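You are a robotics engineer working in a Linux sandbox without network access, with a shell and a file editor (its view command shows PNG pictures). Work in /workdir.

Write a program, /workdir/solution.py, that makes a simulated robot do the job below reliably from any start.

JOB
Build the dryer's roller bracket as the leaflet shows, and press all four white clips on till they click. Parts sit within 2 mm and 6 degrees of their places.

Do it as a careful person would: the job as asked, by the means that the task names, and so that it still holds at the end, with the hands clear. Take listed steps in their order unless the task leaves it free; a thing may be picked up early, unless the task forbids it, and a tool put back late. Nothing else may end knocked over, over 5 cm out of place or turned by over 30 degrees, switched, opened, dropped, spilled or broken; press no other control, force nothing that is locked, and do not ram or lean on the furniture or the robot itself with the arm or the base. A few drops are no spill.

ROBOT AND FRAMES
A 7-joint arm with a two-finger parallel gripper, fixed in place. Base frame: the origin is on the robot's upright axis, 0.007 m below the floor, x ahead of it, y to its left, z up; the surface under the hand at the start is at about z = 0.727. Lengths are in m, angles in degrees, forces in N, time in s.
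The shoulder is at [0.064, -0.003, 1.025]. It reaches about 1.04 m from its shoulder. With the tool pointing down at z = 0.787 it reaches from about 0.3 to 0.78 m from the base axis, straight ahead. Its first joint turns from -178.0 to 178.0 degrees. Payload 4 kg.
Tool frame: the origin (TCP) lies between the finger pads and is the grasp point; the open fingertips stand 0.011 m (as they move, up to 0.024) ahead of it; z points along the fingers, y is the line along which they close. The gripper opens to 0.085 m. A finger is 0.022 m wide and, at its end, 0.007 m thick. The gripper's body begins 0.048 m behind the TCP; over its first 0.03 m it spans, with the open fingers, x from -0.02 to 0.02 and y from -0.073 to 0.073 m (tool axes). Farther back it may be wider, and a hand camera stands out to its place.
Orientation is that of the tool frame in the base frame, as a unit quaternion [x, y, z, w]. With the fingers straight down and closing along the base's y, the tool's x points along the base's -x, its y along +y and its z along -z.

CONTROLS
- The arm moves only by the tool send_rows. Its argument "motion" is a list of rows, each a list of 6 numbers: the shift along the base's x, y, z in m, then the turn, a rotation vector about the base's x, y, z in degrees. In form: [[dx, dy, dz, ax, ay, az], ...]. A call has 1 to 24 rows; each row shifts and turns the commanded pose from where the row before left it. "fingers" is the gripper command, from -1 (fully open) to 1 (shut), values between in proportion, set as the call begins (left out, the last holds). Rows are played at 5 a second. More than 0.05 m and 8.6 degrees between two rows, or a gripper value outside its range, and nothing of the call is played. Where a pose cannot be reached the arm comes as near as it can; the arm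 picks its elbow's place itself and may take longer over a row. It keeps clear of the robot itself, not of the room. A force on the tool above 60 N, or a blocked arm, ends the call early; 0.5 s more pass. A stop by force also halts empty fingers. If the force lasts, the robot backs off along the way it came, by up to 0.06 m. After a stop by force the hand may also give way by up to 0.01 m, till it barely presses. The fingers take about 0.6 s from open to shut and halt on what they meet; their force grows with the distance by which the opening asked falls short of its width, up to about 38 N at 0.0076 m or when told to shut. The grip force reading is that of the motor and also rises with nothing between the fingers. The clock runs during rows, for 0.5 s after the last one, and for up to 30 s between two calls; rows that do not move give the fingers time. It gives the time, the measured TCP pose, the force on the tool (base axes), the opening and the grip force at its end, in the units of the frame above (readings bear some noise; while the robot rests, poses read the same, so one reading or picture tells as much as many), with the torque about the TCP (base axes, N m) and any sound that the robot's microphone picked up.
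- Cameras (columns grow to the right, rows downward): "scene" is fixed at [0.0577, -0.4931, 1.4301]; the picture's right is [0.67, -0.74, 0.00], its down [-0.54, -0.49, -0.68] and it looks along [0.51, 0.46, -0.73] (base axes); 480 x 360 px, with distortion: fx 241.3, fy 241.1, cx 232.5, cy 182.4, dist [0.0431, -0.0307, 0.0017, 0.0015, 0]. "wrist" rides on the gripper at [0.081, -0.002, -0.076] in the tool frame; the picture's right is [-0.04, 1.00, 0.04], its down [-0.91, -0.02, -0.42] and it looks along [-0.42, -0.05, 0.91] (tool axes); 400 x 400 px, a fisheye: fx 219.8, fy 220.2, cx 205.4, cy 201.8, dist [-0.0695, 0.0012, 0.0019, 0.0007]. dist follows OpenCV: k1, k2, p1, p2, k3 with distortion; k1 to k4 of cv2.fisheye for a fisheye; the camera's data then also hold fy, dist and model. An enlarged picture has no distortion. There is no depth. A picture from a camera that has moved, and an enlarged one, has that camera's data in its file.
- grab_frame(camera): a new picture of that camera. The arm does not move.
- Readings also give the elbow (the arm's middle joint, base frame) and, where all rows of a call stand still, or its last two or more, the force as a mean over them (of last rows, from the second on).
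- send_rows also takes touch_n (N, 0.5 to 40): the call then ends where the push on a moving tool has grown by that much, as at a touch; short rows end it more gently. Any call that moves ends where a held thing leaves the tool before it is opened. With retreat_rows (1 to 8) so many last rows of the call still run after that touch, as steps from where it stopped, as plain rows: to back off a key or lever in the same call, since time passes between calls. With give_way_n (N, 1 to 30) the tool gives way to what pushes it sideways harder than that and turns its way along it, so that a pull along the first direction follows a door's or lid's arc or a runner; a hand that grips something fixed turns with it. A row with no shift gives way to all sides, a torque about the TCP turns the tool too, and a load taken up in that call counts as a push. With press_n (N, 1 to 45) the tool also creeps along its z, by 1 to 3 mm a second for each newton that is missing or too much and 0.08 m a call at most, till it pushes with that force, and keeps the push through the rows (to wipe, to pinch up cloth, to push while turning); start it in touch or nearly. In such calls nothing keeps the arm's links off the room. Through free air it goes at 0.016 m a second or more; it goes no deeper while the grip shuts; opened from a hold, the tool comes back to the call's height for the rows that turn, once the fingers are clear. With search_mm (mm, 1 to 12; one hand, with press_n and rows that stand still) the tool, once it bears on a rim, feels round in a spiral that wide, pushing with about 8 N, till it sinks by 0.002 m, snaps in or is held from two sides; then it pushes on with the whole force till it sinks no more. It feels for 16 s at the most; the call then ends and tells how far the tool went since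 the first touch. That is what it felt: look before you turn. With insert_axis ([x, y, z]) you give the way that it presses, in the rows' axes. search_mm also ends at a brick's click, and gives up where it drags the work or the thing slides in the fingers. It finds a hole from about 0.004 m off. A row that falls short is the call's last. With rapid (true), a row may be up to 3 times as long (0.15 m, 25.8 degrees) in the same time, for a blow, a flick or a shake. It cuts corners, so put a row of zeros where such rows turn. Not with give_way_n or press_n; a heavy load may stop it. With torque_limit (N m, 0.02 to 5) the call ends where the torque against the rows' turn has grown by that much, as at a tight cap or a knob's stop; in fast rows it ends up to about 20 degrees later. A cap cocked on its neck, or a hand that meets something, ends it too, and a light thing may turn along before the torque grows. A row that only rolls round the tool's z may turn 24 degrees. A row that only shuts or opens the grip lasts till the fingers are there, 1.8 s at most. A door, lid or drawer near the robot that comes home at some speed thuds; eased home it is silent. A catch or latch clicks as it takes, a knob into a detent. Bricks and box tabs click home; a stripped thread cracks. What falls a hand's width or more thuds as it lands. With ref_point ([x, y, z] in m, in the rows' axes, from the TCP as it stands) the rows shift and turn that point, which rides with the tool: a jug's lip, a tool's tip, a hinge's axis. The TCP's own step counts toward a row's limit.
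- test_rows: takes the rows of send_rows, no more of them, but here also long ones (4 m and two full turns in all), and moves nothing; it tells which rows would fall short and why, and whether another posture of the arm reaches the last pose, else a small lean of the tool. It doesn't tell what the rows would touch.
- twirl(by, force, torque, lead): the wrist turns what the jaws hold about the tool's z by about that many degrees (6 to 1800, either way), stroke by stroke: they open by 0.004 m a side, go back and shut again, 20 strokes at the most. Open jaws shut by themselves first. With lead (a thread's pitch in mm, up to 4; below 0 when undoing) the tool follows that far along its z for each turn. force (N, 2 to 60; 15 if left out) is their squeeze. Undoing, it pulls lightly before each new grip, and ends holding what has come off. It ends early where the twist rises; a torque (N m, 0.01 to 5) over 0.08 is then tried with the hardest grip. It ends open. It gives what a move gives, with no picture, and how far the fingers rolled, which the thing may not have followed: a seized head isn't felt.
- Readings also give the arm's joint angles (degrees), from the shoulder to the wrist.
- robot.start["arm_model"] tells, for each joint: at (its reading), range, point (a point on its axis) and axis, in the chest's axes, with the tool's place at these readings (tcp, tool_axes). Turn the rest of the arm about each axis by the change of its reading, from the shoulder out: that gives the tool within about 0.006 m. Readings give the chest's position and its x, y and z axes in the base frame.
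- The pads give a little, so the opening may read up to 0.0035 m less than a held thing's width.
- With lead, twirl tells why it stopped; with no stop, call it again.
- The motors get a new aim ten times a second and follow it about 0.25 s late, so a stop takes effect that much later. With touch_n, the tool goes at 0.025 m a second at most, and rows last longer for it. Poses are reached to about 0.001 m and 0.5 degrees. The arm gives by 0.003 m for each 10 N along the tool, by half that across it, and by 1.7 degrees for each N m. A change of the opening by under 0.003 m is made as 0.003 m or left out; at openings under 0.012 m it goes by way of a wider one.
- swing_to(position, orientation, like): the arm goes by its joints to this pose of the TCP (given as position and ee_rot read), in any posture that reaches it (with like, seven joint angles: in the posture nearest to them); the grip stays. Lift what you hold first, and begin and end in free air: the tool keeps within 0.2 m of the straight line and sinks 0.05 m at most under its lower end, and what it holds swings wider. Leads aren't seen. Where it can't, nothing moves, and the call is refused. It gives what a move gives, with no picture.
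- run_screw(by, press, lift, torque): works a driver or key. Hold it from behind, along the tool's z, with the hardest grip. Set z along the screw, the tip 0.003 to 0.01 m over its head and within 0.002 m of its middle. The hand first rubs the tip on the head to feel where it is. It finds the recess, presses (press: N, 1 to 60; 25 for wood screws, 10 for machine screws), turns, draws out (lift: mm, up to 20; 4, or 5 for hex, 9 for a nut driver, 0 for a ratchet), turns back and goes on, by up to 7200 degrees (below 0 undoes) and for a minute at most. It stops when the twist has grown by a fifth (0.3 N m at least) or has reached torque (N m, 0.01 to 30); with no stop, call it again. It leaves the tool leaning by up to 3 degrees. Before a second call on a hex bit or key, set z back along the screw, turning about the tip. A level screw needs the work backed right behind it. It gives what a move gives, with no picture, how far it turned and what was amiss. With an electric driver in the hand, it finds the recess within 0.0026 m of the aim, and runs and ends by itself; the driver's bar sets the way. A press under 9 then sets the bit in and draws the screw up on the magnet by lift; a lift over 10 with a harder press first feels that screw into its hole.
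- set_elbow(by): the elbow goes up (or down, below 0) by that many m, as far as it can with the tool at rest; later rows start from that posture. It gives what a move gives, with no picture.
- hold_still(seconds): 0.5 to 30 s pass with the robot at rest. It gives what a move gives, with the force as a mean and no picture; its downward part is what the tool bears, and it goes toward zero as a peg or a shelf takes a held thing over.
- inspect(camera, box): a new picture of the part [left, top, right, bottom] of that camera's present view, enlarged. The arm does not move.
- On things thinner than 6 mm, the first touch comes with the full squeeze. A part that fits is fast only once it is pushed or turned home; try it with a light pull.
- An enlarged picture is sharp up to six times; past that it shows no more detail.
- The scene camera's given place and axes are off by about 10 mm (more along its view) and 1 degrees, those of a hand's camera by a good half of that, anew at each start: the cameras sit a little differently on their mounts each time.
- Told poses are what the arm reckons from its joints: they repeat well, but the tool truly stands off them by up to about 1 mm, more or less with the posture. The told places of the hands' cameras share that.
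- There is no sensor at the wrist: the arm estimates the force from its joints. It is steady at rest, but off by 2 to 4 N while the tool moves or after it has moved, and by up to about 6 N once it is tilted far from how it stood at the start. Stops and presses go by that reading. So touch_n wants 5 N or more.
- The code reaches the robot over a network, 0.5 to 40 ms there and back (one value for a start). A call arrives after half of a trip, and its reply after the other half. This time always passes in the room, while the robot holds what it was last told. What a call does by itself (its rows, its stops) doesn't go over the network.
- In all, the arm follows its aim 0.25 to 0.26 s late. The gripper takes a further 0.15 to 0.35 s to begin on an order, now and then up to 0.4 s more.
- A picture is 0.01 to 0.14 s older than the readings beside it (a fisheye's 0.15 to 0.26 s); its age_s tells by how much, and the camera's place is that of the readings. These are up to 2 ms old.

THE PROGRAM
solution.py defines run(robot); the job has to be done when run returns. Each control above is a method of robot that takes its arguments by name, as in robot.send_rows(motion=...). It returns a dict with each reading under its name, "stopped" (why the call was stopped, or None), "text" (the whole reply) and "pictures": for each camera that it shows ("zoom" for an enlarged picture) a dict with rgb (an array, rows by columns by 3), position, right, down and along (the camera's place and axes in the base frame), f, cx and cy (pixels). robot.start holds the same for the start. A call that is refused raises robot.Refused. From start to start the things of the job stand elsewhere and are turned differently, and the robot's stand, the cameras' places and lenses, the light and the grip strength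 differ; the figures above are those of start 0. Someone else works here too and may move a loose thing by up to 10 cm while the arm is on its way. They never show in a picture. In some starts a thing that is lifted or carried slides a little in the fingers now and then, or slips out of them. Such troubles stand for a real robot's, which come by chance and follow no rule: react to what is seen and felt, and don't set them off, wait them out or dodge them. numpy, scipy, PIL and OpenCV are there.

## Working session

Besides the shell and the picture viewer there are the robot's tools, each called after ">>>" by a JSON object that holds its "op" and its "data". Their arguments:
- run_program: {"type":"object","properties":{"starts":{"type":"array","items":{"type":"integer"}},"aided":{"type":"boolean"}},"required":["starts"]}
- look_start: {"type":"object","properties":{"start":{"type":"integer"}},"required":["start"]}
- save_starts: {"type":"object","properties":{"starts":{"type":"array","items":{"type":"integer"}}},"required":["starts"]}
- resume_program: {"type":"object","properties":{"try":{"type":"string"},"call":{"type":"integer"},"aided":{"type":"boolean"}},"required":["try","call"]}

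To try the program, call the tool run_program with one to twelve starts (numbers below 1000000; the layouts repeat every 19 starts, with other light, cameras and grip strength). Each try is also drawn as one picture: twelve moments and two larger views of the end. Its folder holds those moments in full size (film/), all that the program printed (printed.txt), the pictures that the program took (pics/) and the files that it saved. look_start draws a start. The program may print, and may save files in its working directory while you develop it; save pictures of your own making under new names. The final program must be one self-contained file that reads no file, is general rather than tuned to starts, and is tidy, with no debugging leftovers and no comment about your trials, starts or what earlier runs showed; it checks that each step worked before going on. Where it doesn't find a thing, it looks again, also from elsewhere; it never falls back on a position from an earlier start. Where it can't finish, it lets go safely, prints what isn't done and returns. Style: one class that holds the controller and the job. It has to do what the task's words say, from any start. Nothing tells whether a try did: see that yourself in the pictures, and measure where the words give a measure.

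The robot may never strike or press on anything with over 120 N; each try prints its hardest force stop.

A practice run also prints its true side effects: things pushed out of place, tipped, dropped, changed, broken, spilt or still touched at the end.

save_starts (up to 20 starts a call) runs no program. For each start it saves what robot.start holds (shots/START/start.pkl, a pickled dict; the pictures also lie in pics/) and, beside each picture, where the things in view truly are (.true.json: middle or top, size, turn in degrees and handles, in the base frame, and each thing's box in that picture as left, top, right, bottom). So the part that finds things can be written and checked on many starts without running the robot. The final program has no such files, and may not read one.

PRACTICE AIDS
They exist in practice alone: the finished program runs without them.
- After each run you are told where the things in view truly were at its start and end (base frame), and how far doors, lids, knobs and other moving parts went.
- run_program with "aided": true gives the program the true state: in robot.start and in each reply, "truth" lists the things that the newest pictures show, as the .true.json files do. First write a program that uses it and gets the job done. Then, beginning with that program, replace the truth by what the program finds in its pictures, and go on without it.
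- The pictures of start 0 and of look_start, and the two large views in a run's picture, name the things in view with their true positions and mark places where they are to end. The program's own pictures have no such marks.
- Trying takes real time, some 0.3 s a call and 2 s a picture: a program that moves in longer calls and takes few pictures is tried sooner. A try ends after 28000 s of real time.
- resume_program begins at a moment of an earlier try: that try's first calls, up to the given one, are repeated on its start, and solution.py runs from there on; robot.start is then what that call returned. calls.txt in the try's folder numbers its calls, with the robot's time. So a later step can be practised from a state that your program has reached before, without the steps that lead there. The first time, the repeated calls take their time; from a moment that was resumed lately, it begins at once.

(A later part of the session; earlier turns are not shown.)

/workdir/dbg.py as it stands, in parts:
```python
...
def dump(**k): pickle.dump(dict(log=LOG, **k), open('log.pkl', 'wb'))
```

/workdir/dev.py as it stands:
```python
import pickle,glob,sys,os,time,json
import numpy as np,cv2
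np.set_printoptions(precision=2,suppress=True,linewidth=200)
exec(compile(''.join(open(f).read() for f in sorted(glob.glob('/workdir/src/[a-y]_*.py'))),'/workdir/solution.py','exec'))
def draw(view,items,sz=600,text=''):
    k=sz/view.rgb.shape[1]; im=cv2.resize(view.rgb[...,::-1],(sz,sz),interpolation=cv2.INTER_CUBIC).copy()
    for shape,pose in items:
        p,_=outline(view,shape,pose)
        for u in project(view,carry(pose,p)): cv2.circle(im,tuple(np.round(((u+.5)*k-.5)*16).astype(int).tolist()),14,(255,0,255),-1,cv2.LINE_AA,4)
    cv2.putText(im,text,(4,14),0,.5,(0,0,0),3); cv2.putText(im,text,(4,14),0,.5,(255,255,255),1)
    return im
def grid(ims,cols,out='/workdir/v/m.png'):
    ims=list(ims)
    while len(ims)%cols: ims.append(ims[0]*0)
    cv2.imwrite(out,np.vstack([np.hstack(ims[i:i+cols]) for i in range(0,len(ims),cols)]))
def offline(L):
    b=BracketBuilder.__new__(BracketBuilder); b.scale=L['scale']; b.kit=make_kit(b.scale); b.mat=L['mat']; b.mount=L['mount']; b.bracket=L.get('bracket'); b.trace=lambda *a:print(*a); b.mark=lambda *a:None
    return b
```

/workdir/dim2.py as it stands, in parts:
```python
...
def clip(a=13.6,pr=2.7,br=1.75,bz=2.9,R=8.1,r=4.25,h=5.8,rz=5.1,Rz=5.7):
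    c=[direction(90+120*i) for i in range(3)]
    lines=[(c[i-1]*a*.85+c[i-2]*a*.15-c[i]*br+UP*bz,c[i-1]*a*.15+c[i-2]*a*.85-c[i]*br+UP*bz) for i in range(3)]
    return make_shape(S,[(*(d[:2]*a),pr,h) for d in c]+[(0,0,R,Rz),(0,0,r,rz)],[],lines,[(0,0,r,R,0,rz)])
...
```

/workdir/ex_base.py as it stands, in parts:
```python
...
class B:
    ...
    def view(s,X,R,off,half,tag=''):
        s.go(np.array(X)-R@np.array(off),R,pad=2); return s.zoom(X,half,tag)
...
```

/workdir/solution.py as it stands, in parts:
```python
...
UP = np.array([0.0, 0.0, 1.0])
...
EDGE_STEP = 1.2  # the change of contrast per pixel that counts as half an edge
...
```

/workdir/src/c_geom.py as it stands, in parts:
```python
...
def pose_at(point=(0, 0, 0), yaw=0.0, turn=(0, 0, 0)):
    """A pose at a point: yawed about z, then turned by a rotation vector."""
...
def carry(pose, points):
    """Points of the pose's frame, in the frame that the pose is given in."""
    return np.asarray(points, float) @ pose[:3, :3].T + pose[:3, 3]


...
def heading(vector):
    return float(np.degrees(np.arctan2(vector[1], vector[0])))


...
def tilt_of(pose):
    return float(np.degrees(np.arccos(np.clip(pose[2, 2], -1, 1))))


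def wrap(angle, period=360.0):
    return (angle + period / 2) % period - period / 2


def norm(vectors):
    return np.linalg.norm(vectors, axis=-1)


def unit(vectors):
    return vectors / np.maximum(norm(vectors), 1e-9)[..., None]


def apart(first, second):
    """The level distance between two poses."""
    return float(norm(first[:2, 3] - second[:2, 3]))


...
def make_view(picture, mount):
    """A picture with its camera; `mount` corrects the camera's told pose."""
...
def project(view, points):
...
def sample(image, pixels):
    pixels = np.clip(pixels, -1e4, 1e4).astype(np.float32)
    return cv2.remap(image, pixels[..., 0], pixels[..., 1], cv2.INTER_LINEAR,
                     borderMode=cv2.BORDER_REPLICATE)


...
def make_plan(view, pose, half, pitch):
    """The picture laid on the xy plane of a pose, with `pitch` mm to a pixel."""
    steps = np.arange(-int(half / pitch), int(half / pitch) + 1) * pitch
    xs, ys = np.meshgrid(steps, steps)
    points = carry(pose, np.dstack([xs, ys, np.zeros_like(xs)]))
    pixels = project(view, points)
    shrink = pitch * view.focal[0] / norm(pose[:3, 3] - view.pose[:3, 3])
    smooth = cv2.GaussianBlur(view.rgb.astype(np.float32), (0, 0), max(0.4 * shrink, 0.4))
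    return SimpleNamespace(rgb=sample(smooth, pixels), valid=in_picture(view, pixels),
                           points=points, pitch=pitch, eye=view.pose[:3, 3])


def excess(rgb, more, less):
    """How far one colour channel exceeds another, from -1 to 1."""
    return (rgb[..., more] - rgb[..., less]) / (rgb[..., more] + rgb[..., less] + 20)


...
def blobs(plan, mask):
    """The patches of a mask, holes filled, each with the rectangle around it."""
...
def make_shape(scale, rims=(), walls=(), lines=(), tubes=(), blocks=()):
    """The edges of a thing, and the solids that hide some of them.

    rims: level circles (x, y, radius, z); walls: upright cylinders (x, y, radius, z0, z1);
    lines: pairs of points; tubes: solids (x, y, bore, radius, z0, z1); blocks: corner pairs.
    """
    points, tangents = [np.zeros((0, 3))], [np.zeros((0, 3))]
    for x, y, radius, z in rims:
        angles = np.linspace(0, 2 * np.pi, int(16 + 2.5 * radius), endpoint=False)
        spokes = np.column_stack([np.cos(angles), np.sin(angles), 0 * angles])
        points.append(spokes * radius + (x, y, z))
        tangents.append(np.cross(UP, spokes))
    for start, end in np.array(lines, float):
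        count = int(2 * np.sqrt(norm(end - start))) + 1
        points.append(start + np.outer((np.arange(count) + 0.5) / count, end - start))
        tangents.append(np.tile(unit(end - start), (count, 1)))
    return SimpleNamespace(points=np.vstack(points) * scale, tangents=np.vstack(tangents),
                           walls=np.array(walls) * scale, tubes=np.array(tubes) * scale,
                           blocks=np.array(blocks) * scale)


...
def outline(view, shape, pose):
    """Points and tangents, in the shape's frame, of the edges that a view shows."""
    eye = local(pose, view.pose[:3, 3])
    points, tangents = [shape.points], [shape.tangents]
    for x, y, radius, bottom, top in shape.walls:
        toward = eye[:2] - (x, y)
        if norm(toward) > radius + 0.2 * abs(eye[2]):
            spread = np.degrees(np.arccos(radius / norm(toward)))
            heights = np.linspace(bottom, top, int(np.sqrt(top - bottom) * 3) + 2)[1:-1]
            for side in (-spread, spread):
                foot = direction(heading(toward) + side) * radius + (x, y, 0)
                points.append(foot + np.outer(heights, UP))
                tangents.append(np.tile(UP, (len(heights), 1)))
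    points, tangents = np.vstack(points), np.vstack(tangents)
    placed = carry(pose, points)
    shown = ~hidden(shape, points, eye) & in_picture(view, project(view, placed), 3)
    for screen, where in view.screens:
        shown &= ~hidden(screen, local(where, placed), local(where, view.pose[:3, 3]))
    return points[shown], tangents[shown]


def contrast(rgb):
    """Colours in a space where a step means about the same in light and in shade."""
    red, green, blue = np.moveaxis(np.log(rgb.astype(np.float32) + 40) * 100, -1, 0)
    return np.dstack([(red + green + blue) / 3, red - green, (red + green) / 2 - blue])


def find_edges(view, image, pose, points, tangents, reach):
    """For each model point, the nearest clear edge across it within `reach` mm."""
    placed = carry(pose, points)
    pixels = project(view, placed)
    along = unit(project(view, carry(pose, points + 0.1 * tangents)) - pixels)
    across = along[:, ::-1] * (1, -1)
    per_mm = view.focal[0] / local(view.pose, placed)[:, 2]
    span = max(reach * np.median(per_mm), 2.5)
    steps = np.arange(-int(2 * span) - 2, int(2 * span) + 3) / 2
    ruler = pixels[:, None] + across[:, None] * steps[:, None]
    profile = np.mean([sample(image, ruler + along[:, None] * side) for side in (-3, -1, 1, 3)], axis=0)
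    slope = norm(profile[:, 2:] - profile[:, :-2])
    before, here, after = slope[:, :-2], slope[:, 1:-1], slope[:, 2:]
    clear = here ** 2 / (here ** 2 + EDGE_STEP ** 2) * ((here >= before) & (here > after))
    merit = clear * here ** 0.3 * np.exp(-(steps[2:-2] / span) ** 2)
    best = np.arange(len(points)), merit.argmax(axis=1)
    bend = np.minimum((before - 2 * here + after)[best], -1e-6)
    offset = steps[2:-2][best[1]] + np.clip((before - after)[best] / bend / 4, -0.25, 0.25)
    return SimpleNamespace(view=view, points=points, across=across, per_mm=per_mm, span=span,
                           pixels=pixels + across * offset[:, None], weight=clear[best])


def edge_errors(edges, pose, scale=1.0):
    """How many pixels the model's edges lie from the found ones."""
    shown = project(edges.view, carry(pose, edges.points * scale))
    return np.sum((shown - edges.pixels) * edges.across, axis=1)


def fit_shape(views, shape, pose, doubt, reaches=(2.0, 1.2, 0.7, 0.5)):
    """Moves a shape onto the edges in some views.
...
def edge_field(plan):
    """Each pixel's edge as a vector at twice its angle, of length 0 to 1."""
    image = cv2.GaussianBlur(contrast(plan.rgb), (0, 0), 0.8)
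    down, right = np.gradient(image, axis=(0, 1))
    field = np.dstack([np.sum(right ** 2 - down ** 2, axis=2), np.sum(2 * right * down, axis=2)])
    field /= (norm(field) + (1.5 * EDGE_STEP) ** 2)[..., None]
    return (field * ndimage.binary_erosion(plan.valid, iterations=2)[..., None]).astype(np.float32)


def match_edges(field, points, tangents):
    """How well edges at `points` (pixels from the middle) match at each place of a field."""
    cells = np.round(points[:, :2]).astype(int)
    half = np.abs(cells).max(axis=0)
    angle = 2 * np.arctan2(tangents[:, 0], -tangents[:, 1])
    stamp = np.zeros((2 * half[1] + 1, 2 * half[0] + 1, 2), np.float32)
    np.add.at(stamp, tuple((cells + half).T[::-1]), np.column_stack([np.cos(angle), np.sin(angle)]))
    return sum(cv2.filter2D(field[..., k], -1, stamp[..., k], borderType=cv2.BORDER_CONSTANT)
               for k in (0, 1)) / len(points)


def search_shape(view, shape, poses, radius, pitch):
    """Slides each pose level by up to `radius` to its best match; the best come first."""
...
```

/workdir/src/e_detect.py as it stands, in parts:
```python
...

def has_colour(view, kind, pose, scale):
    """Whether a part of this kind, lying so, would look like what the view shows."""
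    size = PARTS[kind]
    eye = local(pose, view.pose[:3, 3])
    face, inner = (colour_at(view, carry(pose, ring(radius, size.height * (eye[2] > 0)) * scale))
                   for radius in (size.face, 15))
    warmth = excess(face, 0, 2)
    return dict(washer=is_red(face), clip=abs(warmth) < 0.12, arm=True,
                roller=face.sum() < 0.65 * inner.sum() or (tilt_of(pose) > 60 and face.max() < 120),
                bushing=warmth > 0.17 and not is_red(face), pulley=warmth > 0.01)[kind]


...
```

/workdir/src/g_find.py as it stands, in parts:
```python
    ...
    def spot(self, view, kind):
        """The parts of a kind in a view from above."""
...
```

```bash
cd /workdir && python3 - <<'E'
s=open('src/c_geom.py').read()
old=s[s.index('    return SimpleNamespace(view=view, points=points, across'):s.index('def edge_errors')]
new='''    pixels = pixels + across * offset[:, None]
    row = pixels[:, None] + along[:, None] * np.array([[-1.5], [0], [1.5]])
    steep, flat = (np.sum((sample(image, row + way[:, None]) - sample(image, row - way[:, None])) ** 2, axis=(1, 2))
                   for way in (across, along))
    aligned = np.clip(1.15 * (steep - flat) / (steep + flat + 1e-6), 0, 1)
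    return SimpleNamespace(view=view, points=points, across=across, per_mm=per_mm, span=span,
                           pixels=pixels, weight=clear[best] * aligned)


'''
s=s.replace(old,new); open('src/c_geom.py','w').write(s)
s=open('src/e_detect.py').read()
s=s.replace('''def has_colour(''','''def rim_colours(view, shape, pose):
    """The colours just inside and just outside a shape's silhouette, all the way round."""
    hull = cv2.convexHull(project(view, carry(pose, shape.points)).astype(np.float32))[:, 0]
    hull = np.vstack([hull, hull[:1]])
    lengths = np.r_[0, np.cumsum(norm(np.diff(hull, axis=0)))]
    rim = np.column_stack([np.interp(np.linspace(0, lengths[-1], 32), lengths, axis) for axis in hull.T])
    middle = rim.mean(axis=0)
    return sample(view.rgb, middle + np.multiply.outer((0.86, 1.2), rim - middle)).astype(float)


def has_colour(''')
open('src/e_detect.py','w').write(s)
E
cat > det1.py <<'E'
from dev import *
from multiprocessing import Pool
cv2.setNumThreads(1)
runs=['runs/008_start1']+sorted(glob.glob('runs/009_*'))
def one(r):
    L=pickle.load(open(r+'/log.pkl','rb')); b=offline(L); parts=[]
    T=list(L['truth'])+[t for e in L['log'] for t in e['truth'] or []]
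    for i,e in enumerate(L['log']):
        if e['tag']!='run' or 'thing' in e or e['pic']['f']<300: continue
        v=make_view(e['pic'],L['mount'])
        for k in ['bushing','washer','roller','pulley','clip']:
            for p in b.spot(v,k):
                d=min([norm(np.array(t['centre'])*1000-b.middle(k,p.pose)) for t in T if t['name'].endswith(k)] or [99])
                a,o=rim_colours(v,b.kit[k],p.pose); c=contrast(np.array([a,o]))
                parts.append((k,d<16,round(p.score,2),r[14:],i,int(tilt_of(p.pose)),int(100*np.percentile(excess(a,0,2)-excess(o,0,2),25)),int(np.percentile(norm(c[0]-c[1]),25))))
    return parts
with Pool(2) as P: A=sum(P.map(one,runs),[])
pickle.dump(A,open('/tmp/A.pkl','wb'))
for k in ['bushing','washer','roller','pulley','clip']:
    for ok in (True,False):
        a=sorted([x[2:] for x in A if x[0]==k and x[1]==ok],reverse=not ok); print(k,ok,len(a),*[' '.join(map(str,x))+';' for x in a[:7]])
E
OMP_NUM_THREADS=1 python3 det1.py
```

```text
bushing True 81 0.51 8 13 29 10 32; 0.6 7 17 30 47 65; 0.62 13 19 28 25 50; 0.64 2 12 15 37 74; 0.64 2 13 1 31 60; 0.65 12 18 28 53 75; 0.66 12 17 1 47 68;
bushing False 309 0.81 8 15 66 -15 3; 0.8 8 15 66 -15 3; 0.8 8 14 84 -14 30; 0.79 2 16 67 0 9; 0.78 8 14 84 -16 38; 0.78 17 14 92 -2 7; 0.77 8 12 64 -5 1;
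washer True 105 0.71 2 13 2 68 114; 0.75 17 12 0 57 97; 0.76 12 11 1 59 102; 0.76 4 11 1 60 104; 0.76 4 11 1 60 104; 0.77 12 11 1 59 101; 0.77 13 12 1 51 84;
washer False 1 0.45 11 15 91 -3 4;
roller True 44 0.62 13 15 1 13 43; 0.71 13 16 1 1 42; 0.74 13 13 2 -10 58; 0.76 11 11 4 -13 55; 0.76 5 11 3 -16 66; 0.78 8 10 14 -5 46; 0.79 12 10 20 -12 46;
roller False 0
pulley True 20 0.72 6 12 5 -1 12; 0.79 6 13 6 -3 25; 0.83 2 14 2 3 14; 0.83 8 12 1 -5 6; 0.84 11 14 0 -4 17; 0.87 13 13 0 -6 11; 0.9 13 14 4 -11 13;
pulley False 41 0.64 7 11 29 -1 49; 0.6 5 15 29 -2 41; 0.58 8 15 29 -2 37; 0.58 13 16 15 -4 47; 0.58 13 13 28 -14 48; 0.55 9 16 16 0 45; 0.55 9 11 27 -13 53;
clip True 107 0.52 13 17 0 10 43; 0.54 13 11 0 8 23; 0.55 13 18 0 9 33; 0.55 8 17 0 6 40; 0.57 13 16 1 12 42; 0.57 8 15 0 9 50; 0.58 8 13 0 9 44;
clip False 21 0.68 7 15 0 19 41; 0.68 5 15 0 14 50; 0.67 4 14 0 15 52; 0.67 2 15 0 14 49; 0.66 1 14 0 15 61; 0.65 9 15 0 18 69; 0.65 6 14 0 15 47;
```

```bash
cd /workdir && python3 - <<'E'
import pickle,numpy as np
A=pickle.load(open('/tmp/A.pkl','rb'))
for ok in (True,False):
    a=sorted([(x[6],)+x[2:6] for x in A if x[0]=='bushing' and x[1]==ok],reverse=not ok); print(ok,*[' '.join(map(str,x))+';' for x in a[:14]])
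print(sorted([x[2] for x in A if x[0]=='clip' and not x[1]]))
E
python3 - <<'E'
import pickle,cv2,numpy as np
ims=[]
for r,i in ((7,11),(13,16),(13,13),(8,13),(7,17),(13,17)):
    ims.append(cv2.resize(pickle.load(open(f'/workdir/runs/009_start{r}/log.pkl','rb'))['log'][i]['pic']['rgb'][...,::-1],(480,480),interpolation=cv2.INTER_CUBIC))
cv2.imwrite('/workdir/v/m.png',np.vstack([np.hstack(ims[:3]),np.hstack(ims[3:])]))
E
```

```text
True 8 0.9 17 12 2; 10 0.51 8 13 29; 12 0.71 13 13 2; 14 0.7 12 16 13; 14 0.75 4 11 3; 14 0.81 4 10 1; 16 0.82 1 12 1; 16 0.87 4 12 0; 16 0.9 12 11 0; 16 0.9 12 12 3; 16 0.95 3 11 2; 17 0.92 13 12 1; 17 0.94 3 12 1; 18 0.87 8 11 0;
False 11 0.48 8 12 1; 8 0.63 12 12 0; 8 0.58 6 12 0; 7 0.49 13 13 2; 6 0.65 7 13 0; 5 0.62 3 13 0; 5 0.6 5 13 0; 4 0.62 11 13 0; 4 0.57 17 13 14; 3 0.64 2 13 0; 3 0.59 1 15 63; 3 0.44 17 16 67; 2 0.73 8 15 65; 2 0.59 7 12 88;
[0.53, 0.54, 0.57, 0.6, 0.6, 0.6, 0.61, 0.61, 0.61, 0.62, 0.62, 0.63, 0.63, 0.64, 0.65, 0.65, 0.66, 0.67, 0.67, 0.68, 0.68]
```

View /workdir/v/m.png

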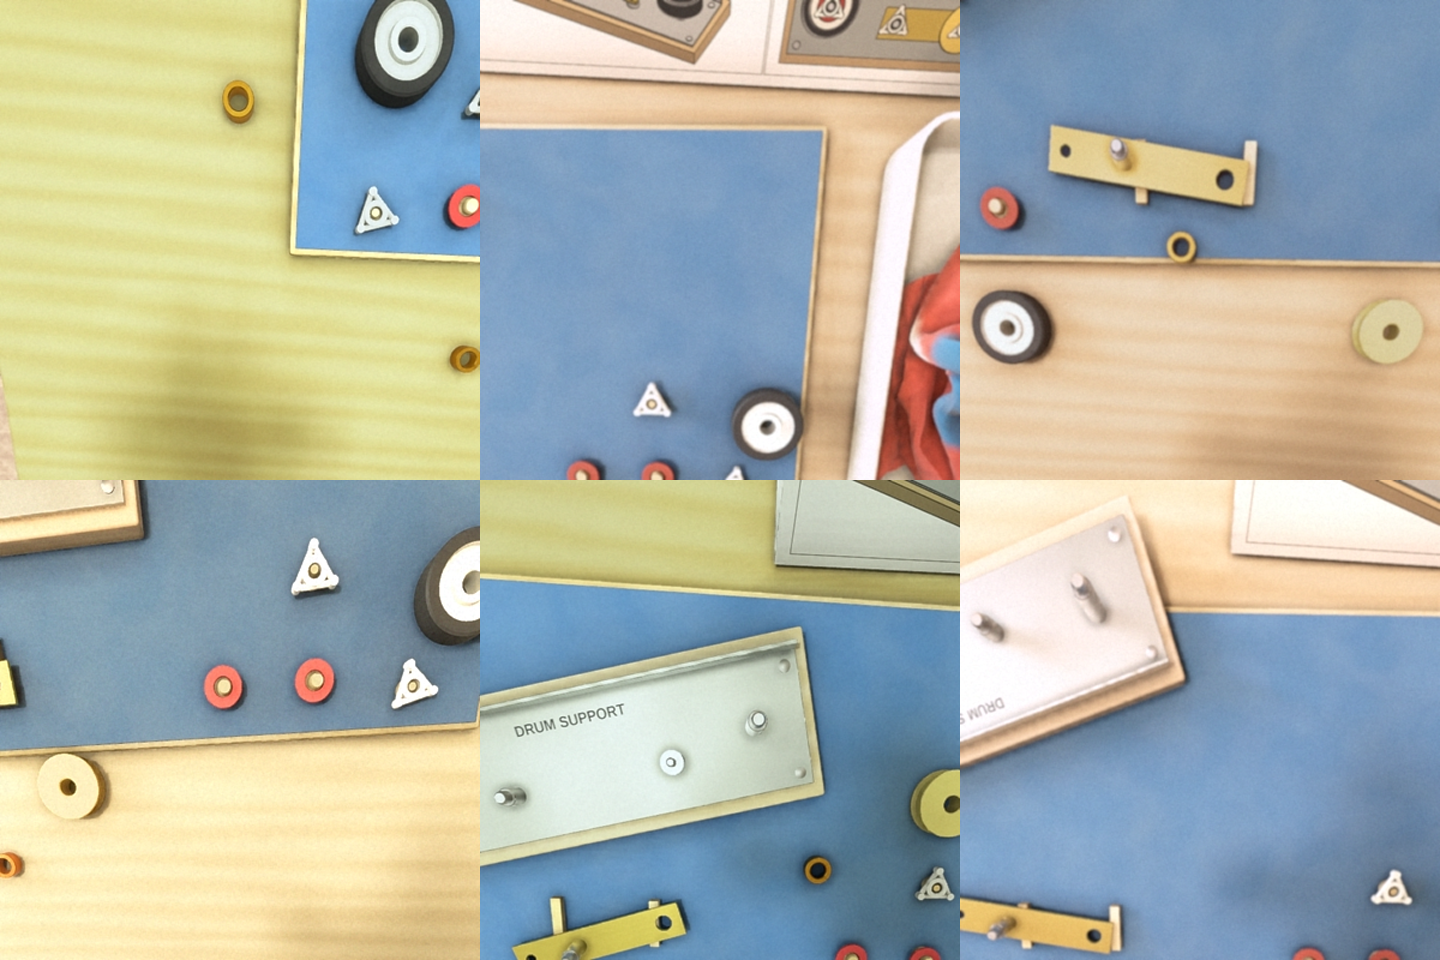

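```bash
cd /workdir && python3 - <<'E'
s=open('src/c_geom.py').read()
s=s.replace("np.array([[-1.5], [0], [1.5]])","np.array([[-1], [0], [1]])").replace("1.15 * (steep - flat)","1.4 * (steep - flat)")
open('src/c_geom.py','w').write(s)
E
cat > det2.py <<'E'
from dev import *
from multiprocessing import Pool
cv2.setNumThreads(1)
runs=['runs/008_start1']+sorted(glob.glob('runs/009_*'))
def one(r):
    L=pickle.load(open(r+'/log.pkl','rb')); b=offline(L); s=b.scale
    V=[make_view(e['pic'],L['mount']) for e in L['log'] if e['tag']=='run' and 'thing' not in e and e['pic']['f']>300]
    O=[make_view(e['pic'],L['mount']) for e in L['log'] if e['tag']=='overview'][-1]
    pl=[make_plan(v,b.mat.pose,430,1.) for v in V]
    blue=np.any([p.valid&(excess(p.rgb,2,0)>.09) for p in pl],0); pl[0].valid[:]=True
    m=max(blobs(pl[0],ndimage.binary_opening(blue,iterations=2)),key=lambda x:x.area)
    st=L['truth'][0]['size'][0]/.33
    out=f"{r[14:]} mat {m.length/st:.1f} {m.width/st:.1f} d{apart(m.pose,b.mat.pose):.0f} {wrap(heading(m.pose[:3,0])-heading(b.mat.pose[:3,0]),180):.1f}"
    for k,z,half in (('bracket',0,(0,0,35)),('arm',8,(-17,0,18))):
        t0=time.time()
        ms=search_shape(O,b.kit[k],[pose_at(b.mat.pose[:3,3]+z*s*UP,y)@pose_at((-half[0]*s,0,0)) for y in np.arange(0,180,1.5 if k=='bracket' else 3)],380,2.)
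        fits=[]
        for mm in ms[:4]:
            for f in (0,180):
                P=mm.pose@pose_at((half[0]*s,0,0),f)@pose_at((-half[0]*s,0,0))
                fits.append(fit_shape(V,b.kit[k],P,(5,5,1,.3,.3,3),(4,2.5,1.2,.7,.5)))
        f=max(fits,key=lambda f:f.score); t=[t for t in L['truth'] if t['name'].endswith(k)][0]
        out+=f" | {k} {ms[0].score:.2f} "+' '.join(f"{x.score*100:.0f}" for x in fits)+f" err {np.round(carry(f.pose,np.array(half)*s)-np.array(t['centre'])*1000,1)} {wrap(heading(f.pose[:3,0])-t['yaw']):.1f} {time.time()-t0:.0f}s"
    return out
with Pool(2) as P: print('\n'.join(P.map(one,runs)))
E
OMP_NUM_THREADS=1 python3 det2.py
```

```text
1 mat 792.5 293.4 d3 0.7 | bracket 0.39 45 69 19 26 43 60 39 69 err [-0.2  0.5 -0.6] 0.4 5s | arm 0.63 79 28 79 33 18 13 20 14 err [-0.5  0.5 -1. ] 0.2 2s
11 mat 792.3 292.5 d8 0.9 | bracket 0.41 72 44 71 35 57 42 34 18 err [0.7 1.1 0.9] 0.2 5s | arm 0.55 34 18 34 18 21 15 11 13 err [-2.7 38.3 -0.3] -179.4 2s
12 mat 790.3 292.1 d4 -0.2 | bracket 0.30 27 33 28 37 9 10 14 20 err [1.4 0.1 0.9] 1.1 5s | arm 0.67 74 33 75 33 75 32 24 14 err [-0.5 -0.4  0. ] 0.1 2s
13 mat 791.9 291.4 d7 0.1 | bracket 0.41 29 24 43 25 24 21 29 20 err [-1.4 -1.1  0.7] -0.4 5s | arm 0.71 55 17 56 28 28 11 21 11 err [-0.1  0.8  0.8] 0.6 2s
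17 mat 791.1 291.4 d15 0.2 | bracket 0.33 36 27 37 34 24 21 19 15 err [-1.   3.7  1.1] -0.0 5s | arm 0.54 33 22 25 14 21 7 34 22 err [-2.  35.2 -0.2] 179.4 2s
2 mat 791.5 292.4 d3 -0.2 | bracket 0.36 29 33 46 63 12 18 18 20 err [0.2 0.6 0.1] 0.1 5s | arm 0.61 26 19 61 34 62 34 24 17 err [-0.   0.   0.1] -0.5 2s
3 mat 792.0 292.5 d5 -0.3 | bracket 0.30 43 73 30 40 31 49 15 19 err [ 0.6 -0.  -0.2] -0.2 5s | arm 0.57 33 76 33 12 33 76 13 6 err [ 0.8 -0.1 -0.5] -0.2 2s
4 mat 792.2 292.6 d8 0.3 | bracket 0.39 39 64 18 20 34 57 25 33 err [0.7 1.6 0.3] 0.2 6s | arm 0.58 18 9 17 12 19 9 18 15 err [ -4.3 178.8  -0.6] 175.9 2s
5 mat 792.1 292.6 d12 -0.1 | bracket 0.34 32 41 23 37 29 50 20 25 err [-0.3 -0.1  1.2] 1.1 5s | arm 0.61 76 31 77 31 24 11 77 31 err [ 0.6  1.1 -0.2] 0.5 2s
6 mat 792.1 291.8 d7 -0.1 | bracket 0.32 39 70 22 32 20 27 19 25 err [1.  0.1 0.4] 0.4 5s | arm 0.60 72 21 34 17 73 35 15 11 err [1.1 0.1 0.4] -0.3 2s
7 mat 791.8 293.1 d4 0.0 | bracket 0.36 46 70 46 70 21 28 18 26 err [ 2.7 -1.2  0.3] 0.0 6s | arm 0.58 71 32 70 31 70 32 32 12 err [ 2.9 -0.5 -1.3] 0.1 2s
8 mat 789.7 290.9 d3 -0.5 | bracket 0.39 49 67 37 35 25 34 21 20 err [-0.3 -0.4 -0.9] -0.1 5s | arm 0.69 74 37 75 37 24 14 75 37 err [-0.4  0.1 -0.4] -0.0 2s
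9 mat 791.5 292.1 d6 0.1 | bracket 0.39 48 72 39 70 26 37 19 26 err [0.8 0.6 0.6] -0.1 4s | arm 0.57 34 19 33 18 34 74 12 9 err [ 1.3 -0.3 -0.2] 0.3 2s
```

```bash
cd /workdir && python3 - <<'E'
s=open('src/c_geom.py').read()
s=s.replace('''def excess(''','''def mosaic(views, middle, half, pitch):
    """Joins views into one from far above, true at the height of its middle."""
    total, weights = 0, 1e-30
    for view in views:
        plan = make_plan(view, pose_at(middle), half, pitch)
        weight = (plan.valid * np.exp(-(norm((plan.points - plan.eye)[..., :2]) / 50) ** 2))[..., None]
        total, weights = total + weight * plan.rgb, weights + weight
    rgb, height = (total / weights)[::-1].astype(np.uint8), 1e4
    return SimpleNamespace(rgb=rgb, pose=pose_at(middle + height * UP, turn=(180, 0, 0)), fisheye=None,
                           focal=np.full(2, height / pitch), centre=np.full(2, len(rgb) // 2), screens=[])


def excess(''').replace("shrink = pitch * view.focal[0] / norm(pose[:3, 3] - view.pose[:3, 3])","shrink = pitch * view.focal[0] / abs(pose[2, 3] - view.pose[2, 3])")
open('src/c_geom.py','w').write(s)
s=open('det2.py').read()
s=s.replace("ms=search_shape(O,","O=mosaic(V,b.mat.pose[:3,3]+(19 if k=='bracket' else 11.5)*s*UP,520,1.5); ms=search_shape(O,").replace("1.5 if k=='bracket' else 3","1 if k=='bracket' else 2").replace("(5,5,1,.3,.3,3),(4,2.5,1.2,.7,.5)","(3,3,1,.3,.3,2),(2.5,2,1.2,.7,.5)").replace("mm in ms[:4]","mm in ms[:3]").replace("np.arange(0,180,","np.arange(0,180 if k=='bracket' else 360,")
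s=s.replace("""    pl=[make_plan(v,b.mat.pose,430,1.) for v in V]
""","""    pl=[make_plan(mosaic(V,b.mat.pose[:3,3],520,1.5),b.mat.pose,430,1.)]
""")
open('det2.py','w').write(s)
E
OMP_NUM_THREADS=1 python3 det2.py
```

```text
1 mat 792.2 292.4 d3 0.7 | bracket 0.44 33 35 33 36 27 38 err [-1.5 -2.  -0.2] -0.4 6s | arm 0.64 24 13 21 12 31 15 err [-47.7 198.7  -0.5] -6.1 5s
11 mat 791.4 291.9 d8 0.9 | bracket 0.49 71 43 37 37 44 18 err [0.8 1.1 0.8] 0.2 7s | arm 0.65 32 18 28 13 27 13 err [ 4.9  1.6 -0.1] 4.1 5s
12 mat 790.1 291.6 d4 -0.2 | bracket 0.38 29 34 16 24 32 58 err [-0.   0.5  0.5] -0.0 7s | arm 0.67 29 15 37 14 45 17 err [ 1.4 -0.   1. ] -2.3 5s
13 mat 790.7 291.1 d6 0.1 | bracket 0.46 35 27 35 26 33 17 err [ 0.4 -3.3  1.5] 0.0 8s | arm 0.62 21 11 16 10 19 17 err [-37.2 154.1   1.7] 6.6 5s
17 mat 790.2 290.6 d15 0.3 | bracket 0.48 62 46 44 35 35 26 err [-0.6 -0.8  0.1] 0.1 8s | arm 0.66 30 17 31 15 12 8 err [-3.  67.7  0.1] -2.1 5s
2 mat 791.0 291.5 d3 -0.2 | bracket 0.42 30 35 30 34 29 34 err [-1.2 -4.   0.1] 0.1 6s | arm 0.65 28 13 35 10 23 10 err [ -3.4 -35.8   0.7] 179.4 5s
3 mat 791.8 292.3 d5 -0.3 | bracket 0.37 22 41 22 29 5 8 err [ 0.6  2.4 -0.7] -0.1 6s | arm 0.63 25 10 25 9 24 11 err [-44.5 187.8   0.4] 180.0 5s
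4 mat 791.7 291.6 d8 0.2 | bracket 0.39 29 37 37 62 27 37 err [0.7 1.8 0.2] 0.1 7s | arm 0.65 20 12 24 16 21 11 err [-1.4 71.7 -0.4] 6.3 5s
5 mat 790.9 292.4 d12 -0.1 | bracket 0.38 35 49 38 54 41 70 err [ 1.1 -0.4  1.2] 0.4 8s | arm 0.65 21 11 36 17 21 10 err [4.3 0.4 0.4] -3.5 5s
6 mat 791.7 291.3 d7 -0.1 | bracket 0.38 26 49 33 63 11 9 err [1.1 0.3 0.3] 0.3 6s | arm 0.69 15 12 29 19 10 12 err [4.7 0.6 0.5] -3.9 6s
7 mat 792.2 292.3 d4 0.1 | bracket 0.43 16 23 16 25 17 21 err [ 2.1 -3.  -0.4] 2.0 9s | arm 0.66 21 9 30 17 32 17 err [ 6.5  0.2 -0.9] -3.8 5s
8 mat 789.1 290.0 d3 -0.5 | bracket 0.40 36 44 46 65 36 44 err [-0.1 -0.4 -0.7] -0.1 7s | arm 0.62 18 14 21 11 19 15 err [ -9.7 132.6   1.1] 178.0 5s
9 mat 791.2 291.8 d6 0.1 | bracket 0.37 17 18 20 33 22 41 err [0.3 1.4 0.4] 0.8 7s | arm 0.62 21 11 23 6 29 17 err [ 4.4 -3.4  0.1] 5.6 4s
```

```bash
cd /workdir && python3 - <<'E'
s=open('src/c_geom.py').read()
s=s.replace("tangents.append(np.cross(UP, spokes))","tangents.append(np.cross(UP, spokes) * radius * angles[1])")
s=s.replace("tangents.append(np.tile(unit(end - start), (count, 1)))","tangents.append(np.tile((end - start) / count, (count, 1)))")
s=s.replace("tangents.append(np.tile(UP, (len(heights), 1)))","tangents.append(np.tile(UP * (top - bottom) / len(heights), (len(heights), 1)))")
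s=s.replace("field /= (norm(field) + (1.5 * EDGE_STEP) ** 2)[..., None]","field /= (ndimage.maximum_filter(norm(field), 3) + (1.5 * EDGE_STEP) ** 2)[..., None]")
s=s.replace("""    np.add.at(stamp, tuple((cells + half).T[::-1]), np.column_stack([np.cos(angle), np.sin(angle)]))
    return sum(cv2.filter2D(field[..., k], -1, stamp[..., k], borderType=cv2.BORDER_CONSTANT)
               for k in (0, 1)) / len(points)""","""    shares = norm(tangents) / norm(tangents).sum()
    np.add.at(stamp, tuple((cells + half).T[::-1]), (np.array([np.cos(angle), np.sin(angle)]) * shares).T)
    return sum(cv2.filter2D(field[..., k], -1, stamp[..., k], borderType=cv2.BORDER_CONSTANT) for k in (0, 1))""")
open('src/c_geom.py','w').write(s)
E
OMP_NUM_THREADS=1 python3 det2.py | cut -d' ' -f1,6-
```

```text
1 0.7 | bracket 0.56 45 69 45 70 32 45 err [-0.2  0.5 -0.6] 0.5 6s | arm 0.56 79 33 79 33 33 79 err [-0.5  0.5 -1. ] 0.1 4s
11 0.9 | bracket 0.55 72 44 72 42 71 38 err [0.7 1.1 0.9] 0.2 7s | arm 0.54 70 31 31 70 70 31 err [ 1.4  1.7 -0.5] 0.3 4s
12 -0.2 | bracket 0.60 44 68 44 68 36 47 err [0.3 0.4 0.6] -0.3 6s | arm 0.56 75 33 75 32 33 75 err [-0.5 -0.3  0. ] 0.0 5s
13 0.1 | bracket 0.54 55 38 55 27 24 18 err [-0.4 -0.5  0.6] -0.0 7s | arm 0.59 57 28 28 56 55 28 err [-0.1  0.7  1. ] 0.3 5s
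17 0.3 | bracket 0.53 62 45 61 45 61 43 err [-0.7 -0.8  0.2] 0.1 6s | arm 0.57 72 39 72 39 39 72 err [ 0.1 -0.2 -0.1] -0.6 4s
2 -0.2 | bracket 0.56 46 62 45 62 36 60 err [0.2 0.7 0. ] 0.1 6s | arm 0.60 62 34 34 62 61 34 err [-0.   0.   0.2] -0.6 5s
3 -0.3 | bracket 0.59 43 73 42 73 38 57 err [ 0.6 -0.  -0.1] -0.2 7s | arm 0.55 76 33 33 76 77 33 err [ 0.8 -0.1 -0.5] -0.3 5s
4 0.2 | bracket 0.57 39 64 40 64 22 26 err [0.6 1.6 0.3] 0.2 7s | arm 0.58 73 34 73 34 34 73 err [ 0.4  1.2 -0.4] -0.2 6s
5 -0.1 | bracket 0.57 42 70 38 69 25 37 err [ 1.1 -0.4  1.2] 0.4 7s | arm 0.60 77 31 31 77 77 31 err [ 0.6  1.1 -0.1] 0.5 6s
6 -0.1 | bracket 0.56 39 70 39 70 30 70 err [1.  0.1 0.4] 0.4 6s | arm 0.61 73 34 34 73 72 35 err [1.2 0.1 0.4] -0.3 4s
7 0.1 | bracket 0.60 46 70 40 69 46 69 err [ 2.7 -1.3  0.3] 0.0 6s | arm 0.57 70 31 31 70 70 32 err [ 2.9 -0.5 -1.3] 0.0 5s
8 -0.5 | bracket 0.59 49 67 49 67 49 67 err [-0.4 -0.4 -0.9] -0.1 6s | arm 0.56 75 37 37 75 75 37 err [-0.4  0.1 -0.4] -0.0 4s
9 0.1 | bracket 0.58 48 72 48 72 38 72 err [0.8 0.6 0.6] -0.1 6s | arm 0.54 75 34 76 34 34 75 err [ 1.3 -0.2 -0.2] 0.3 4s
```

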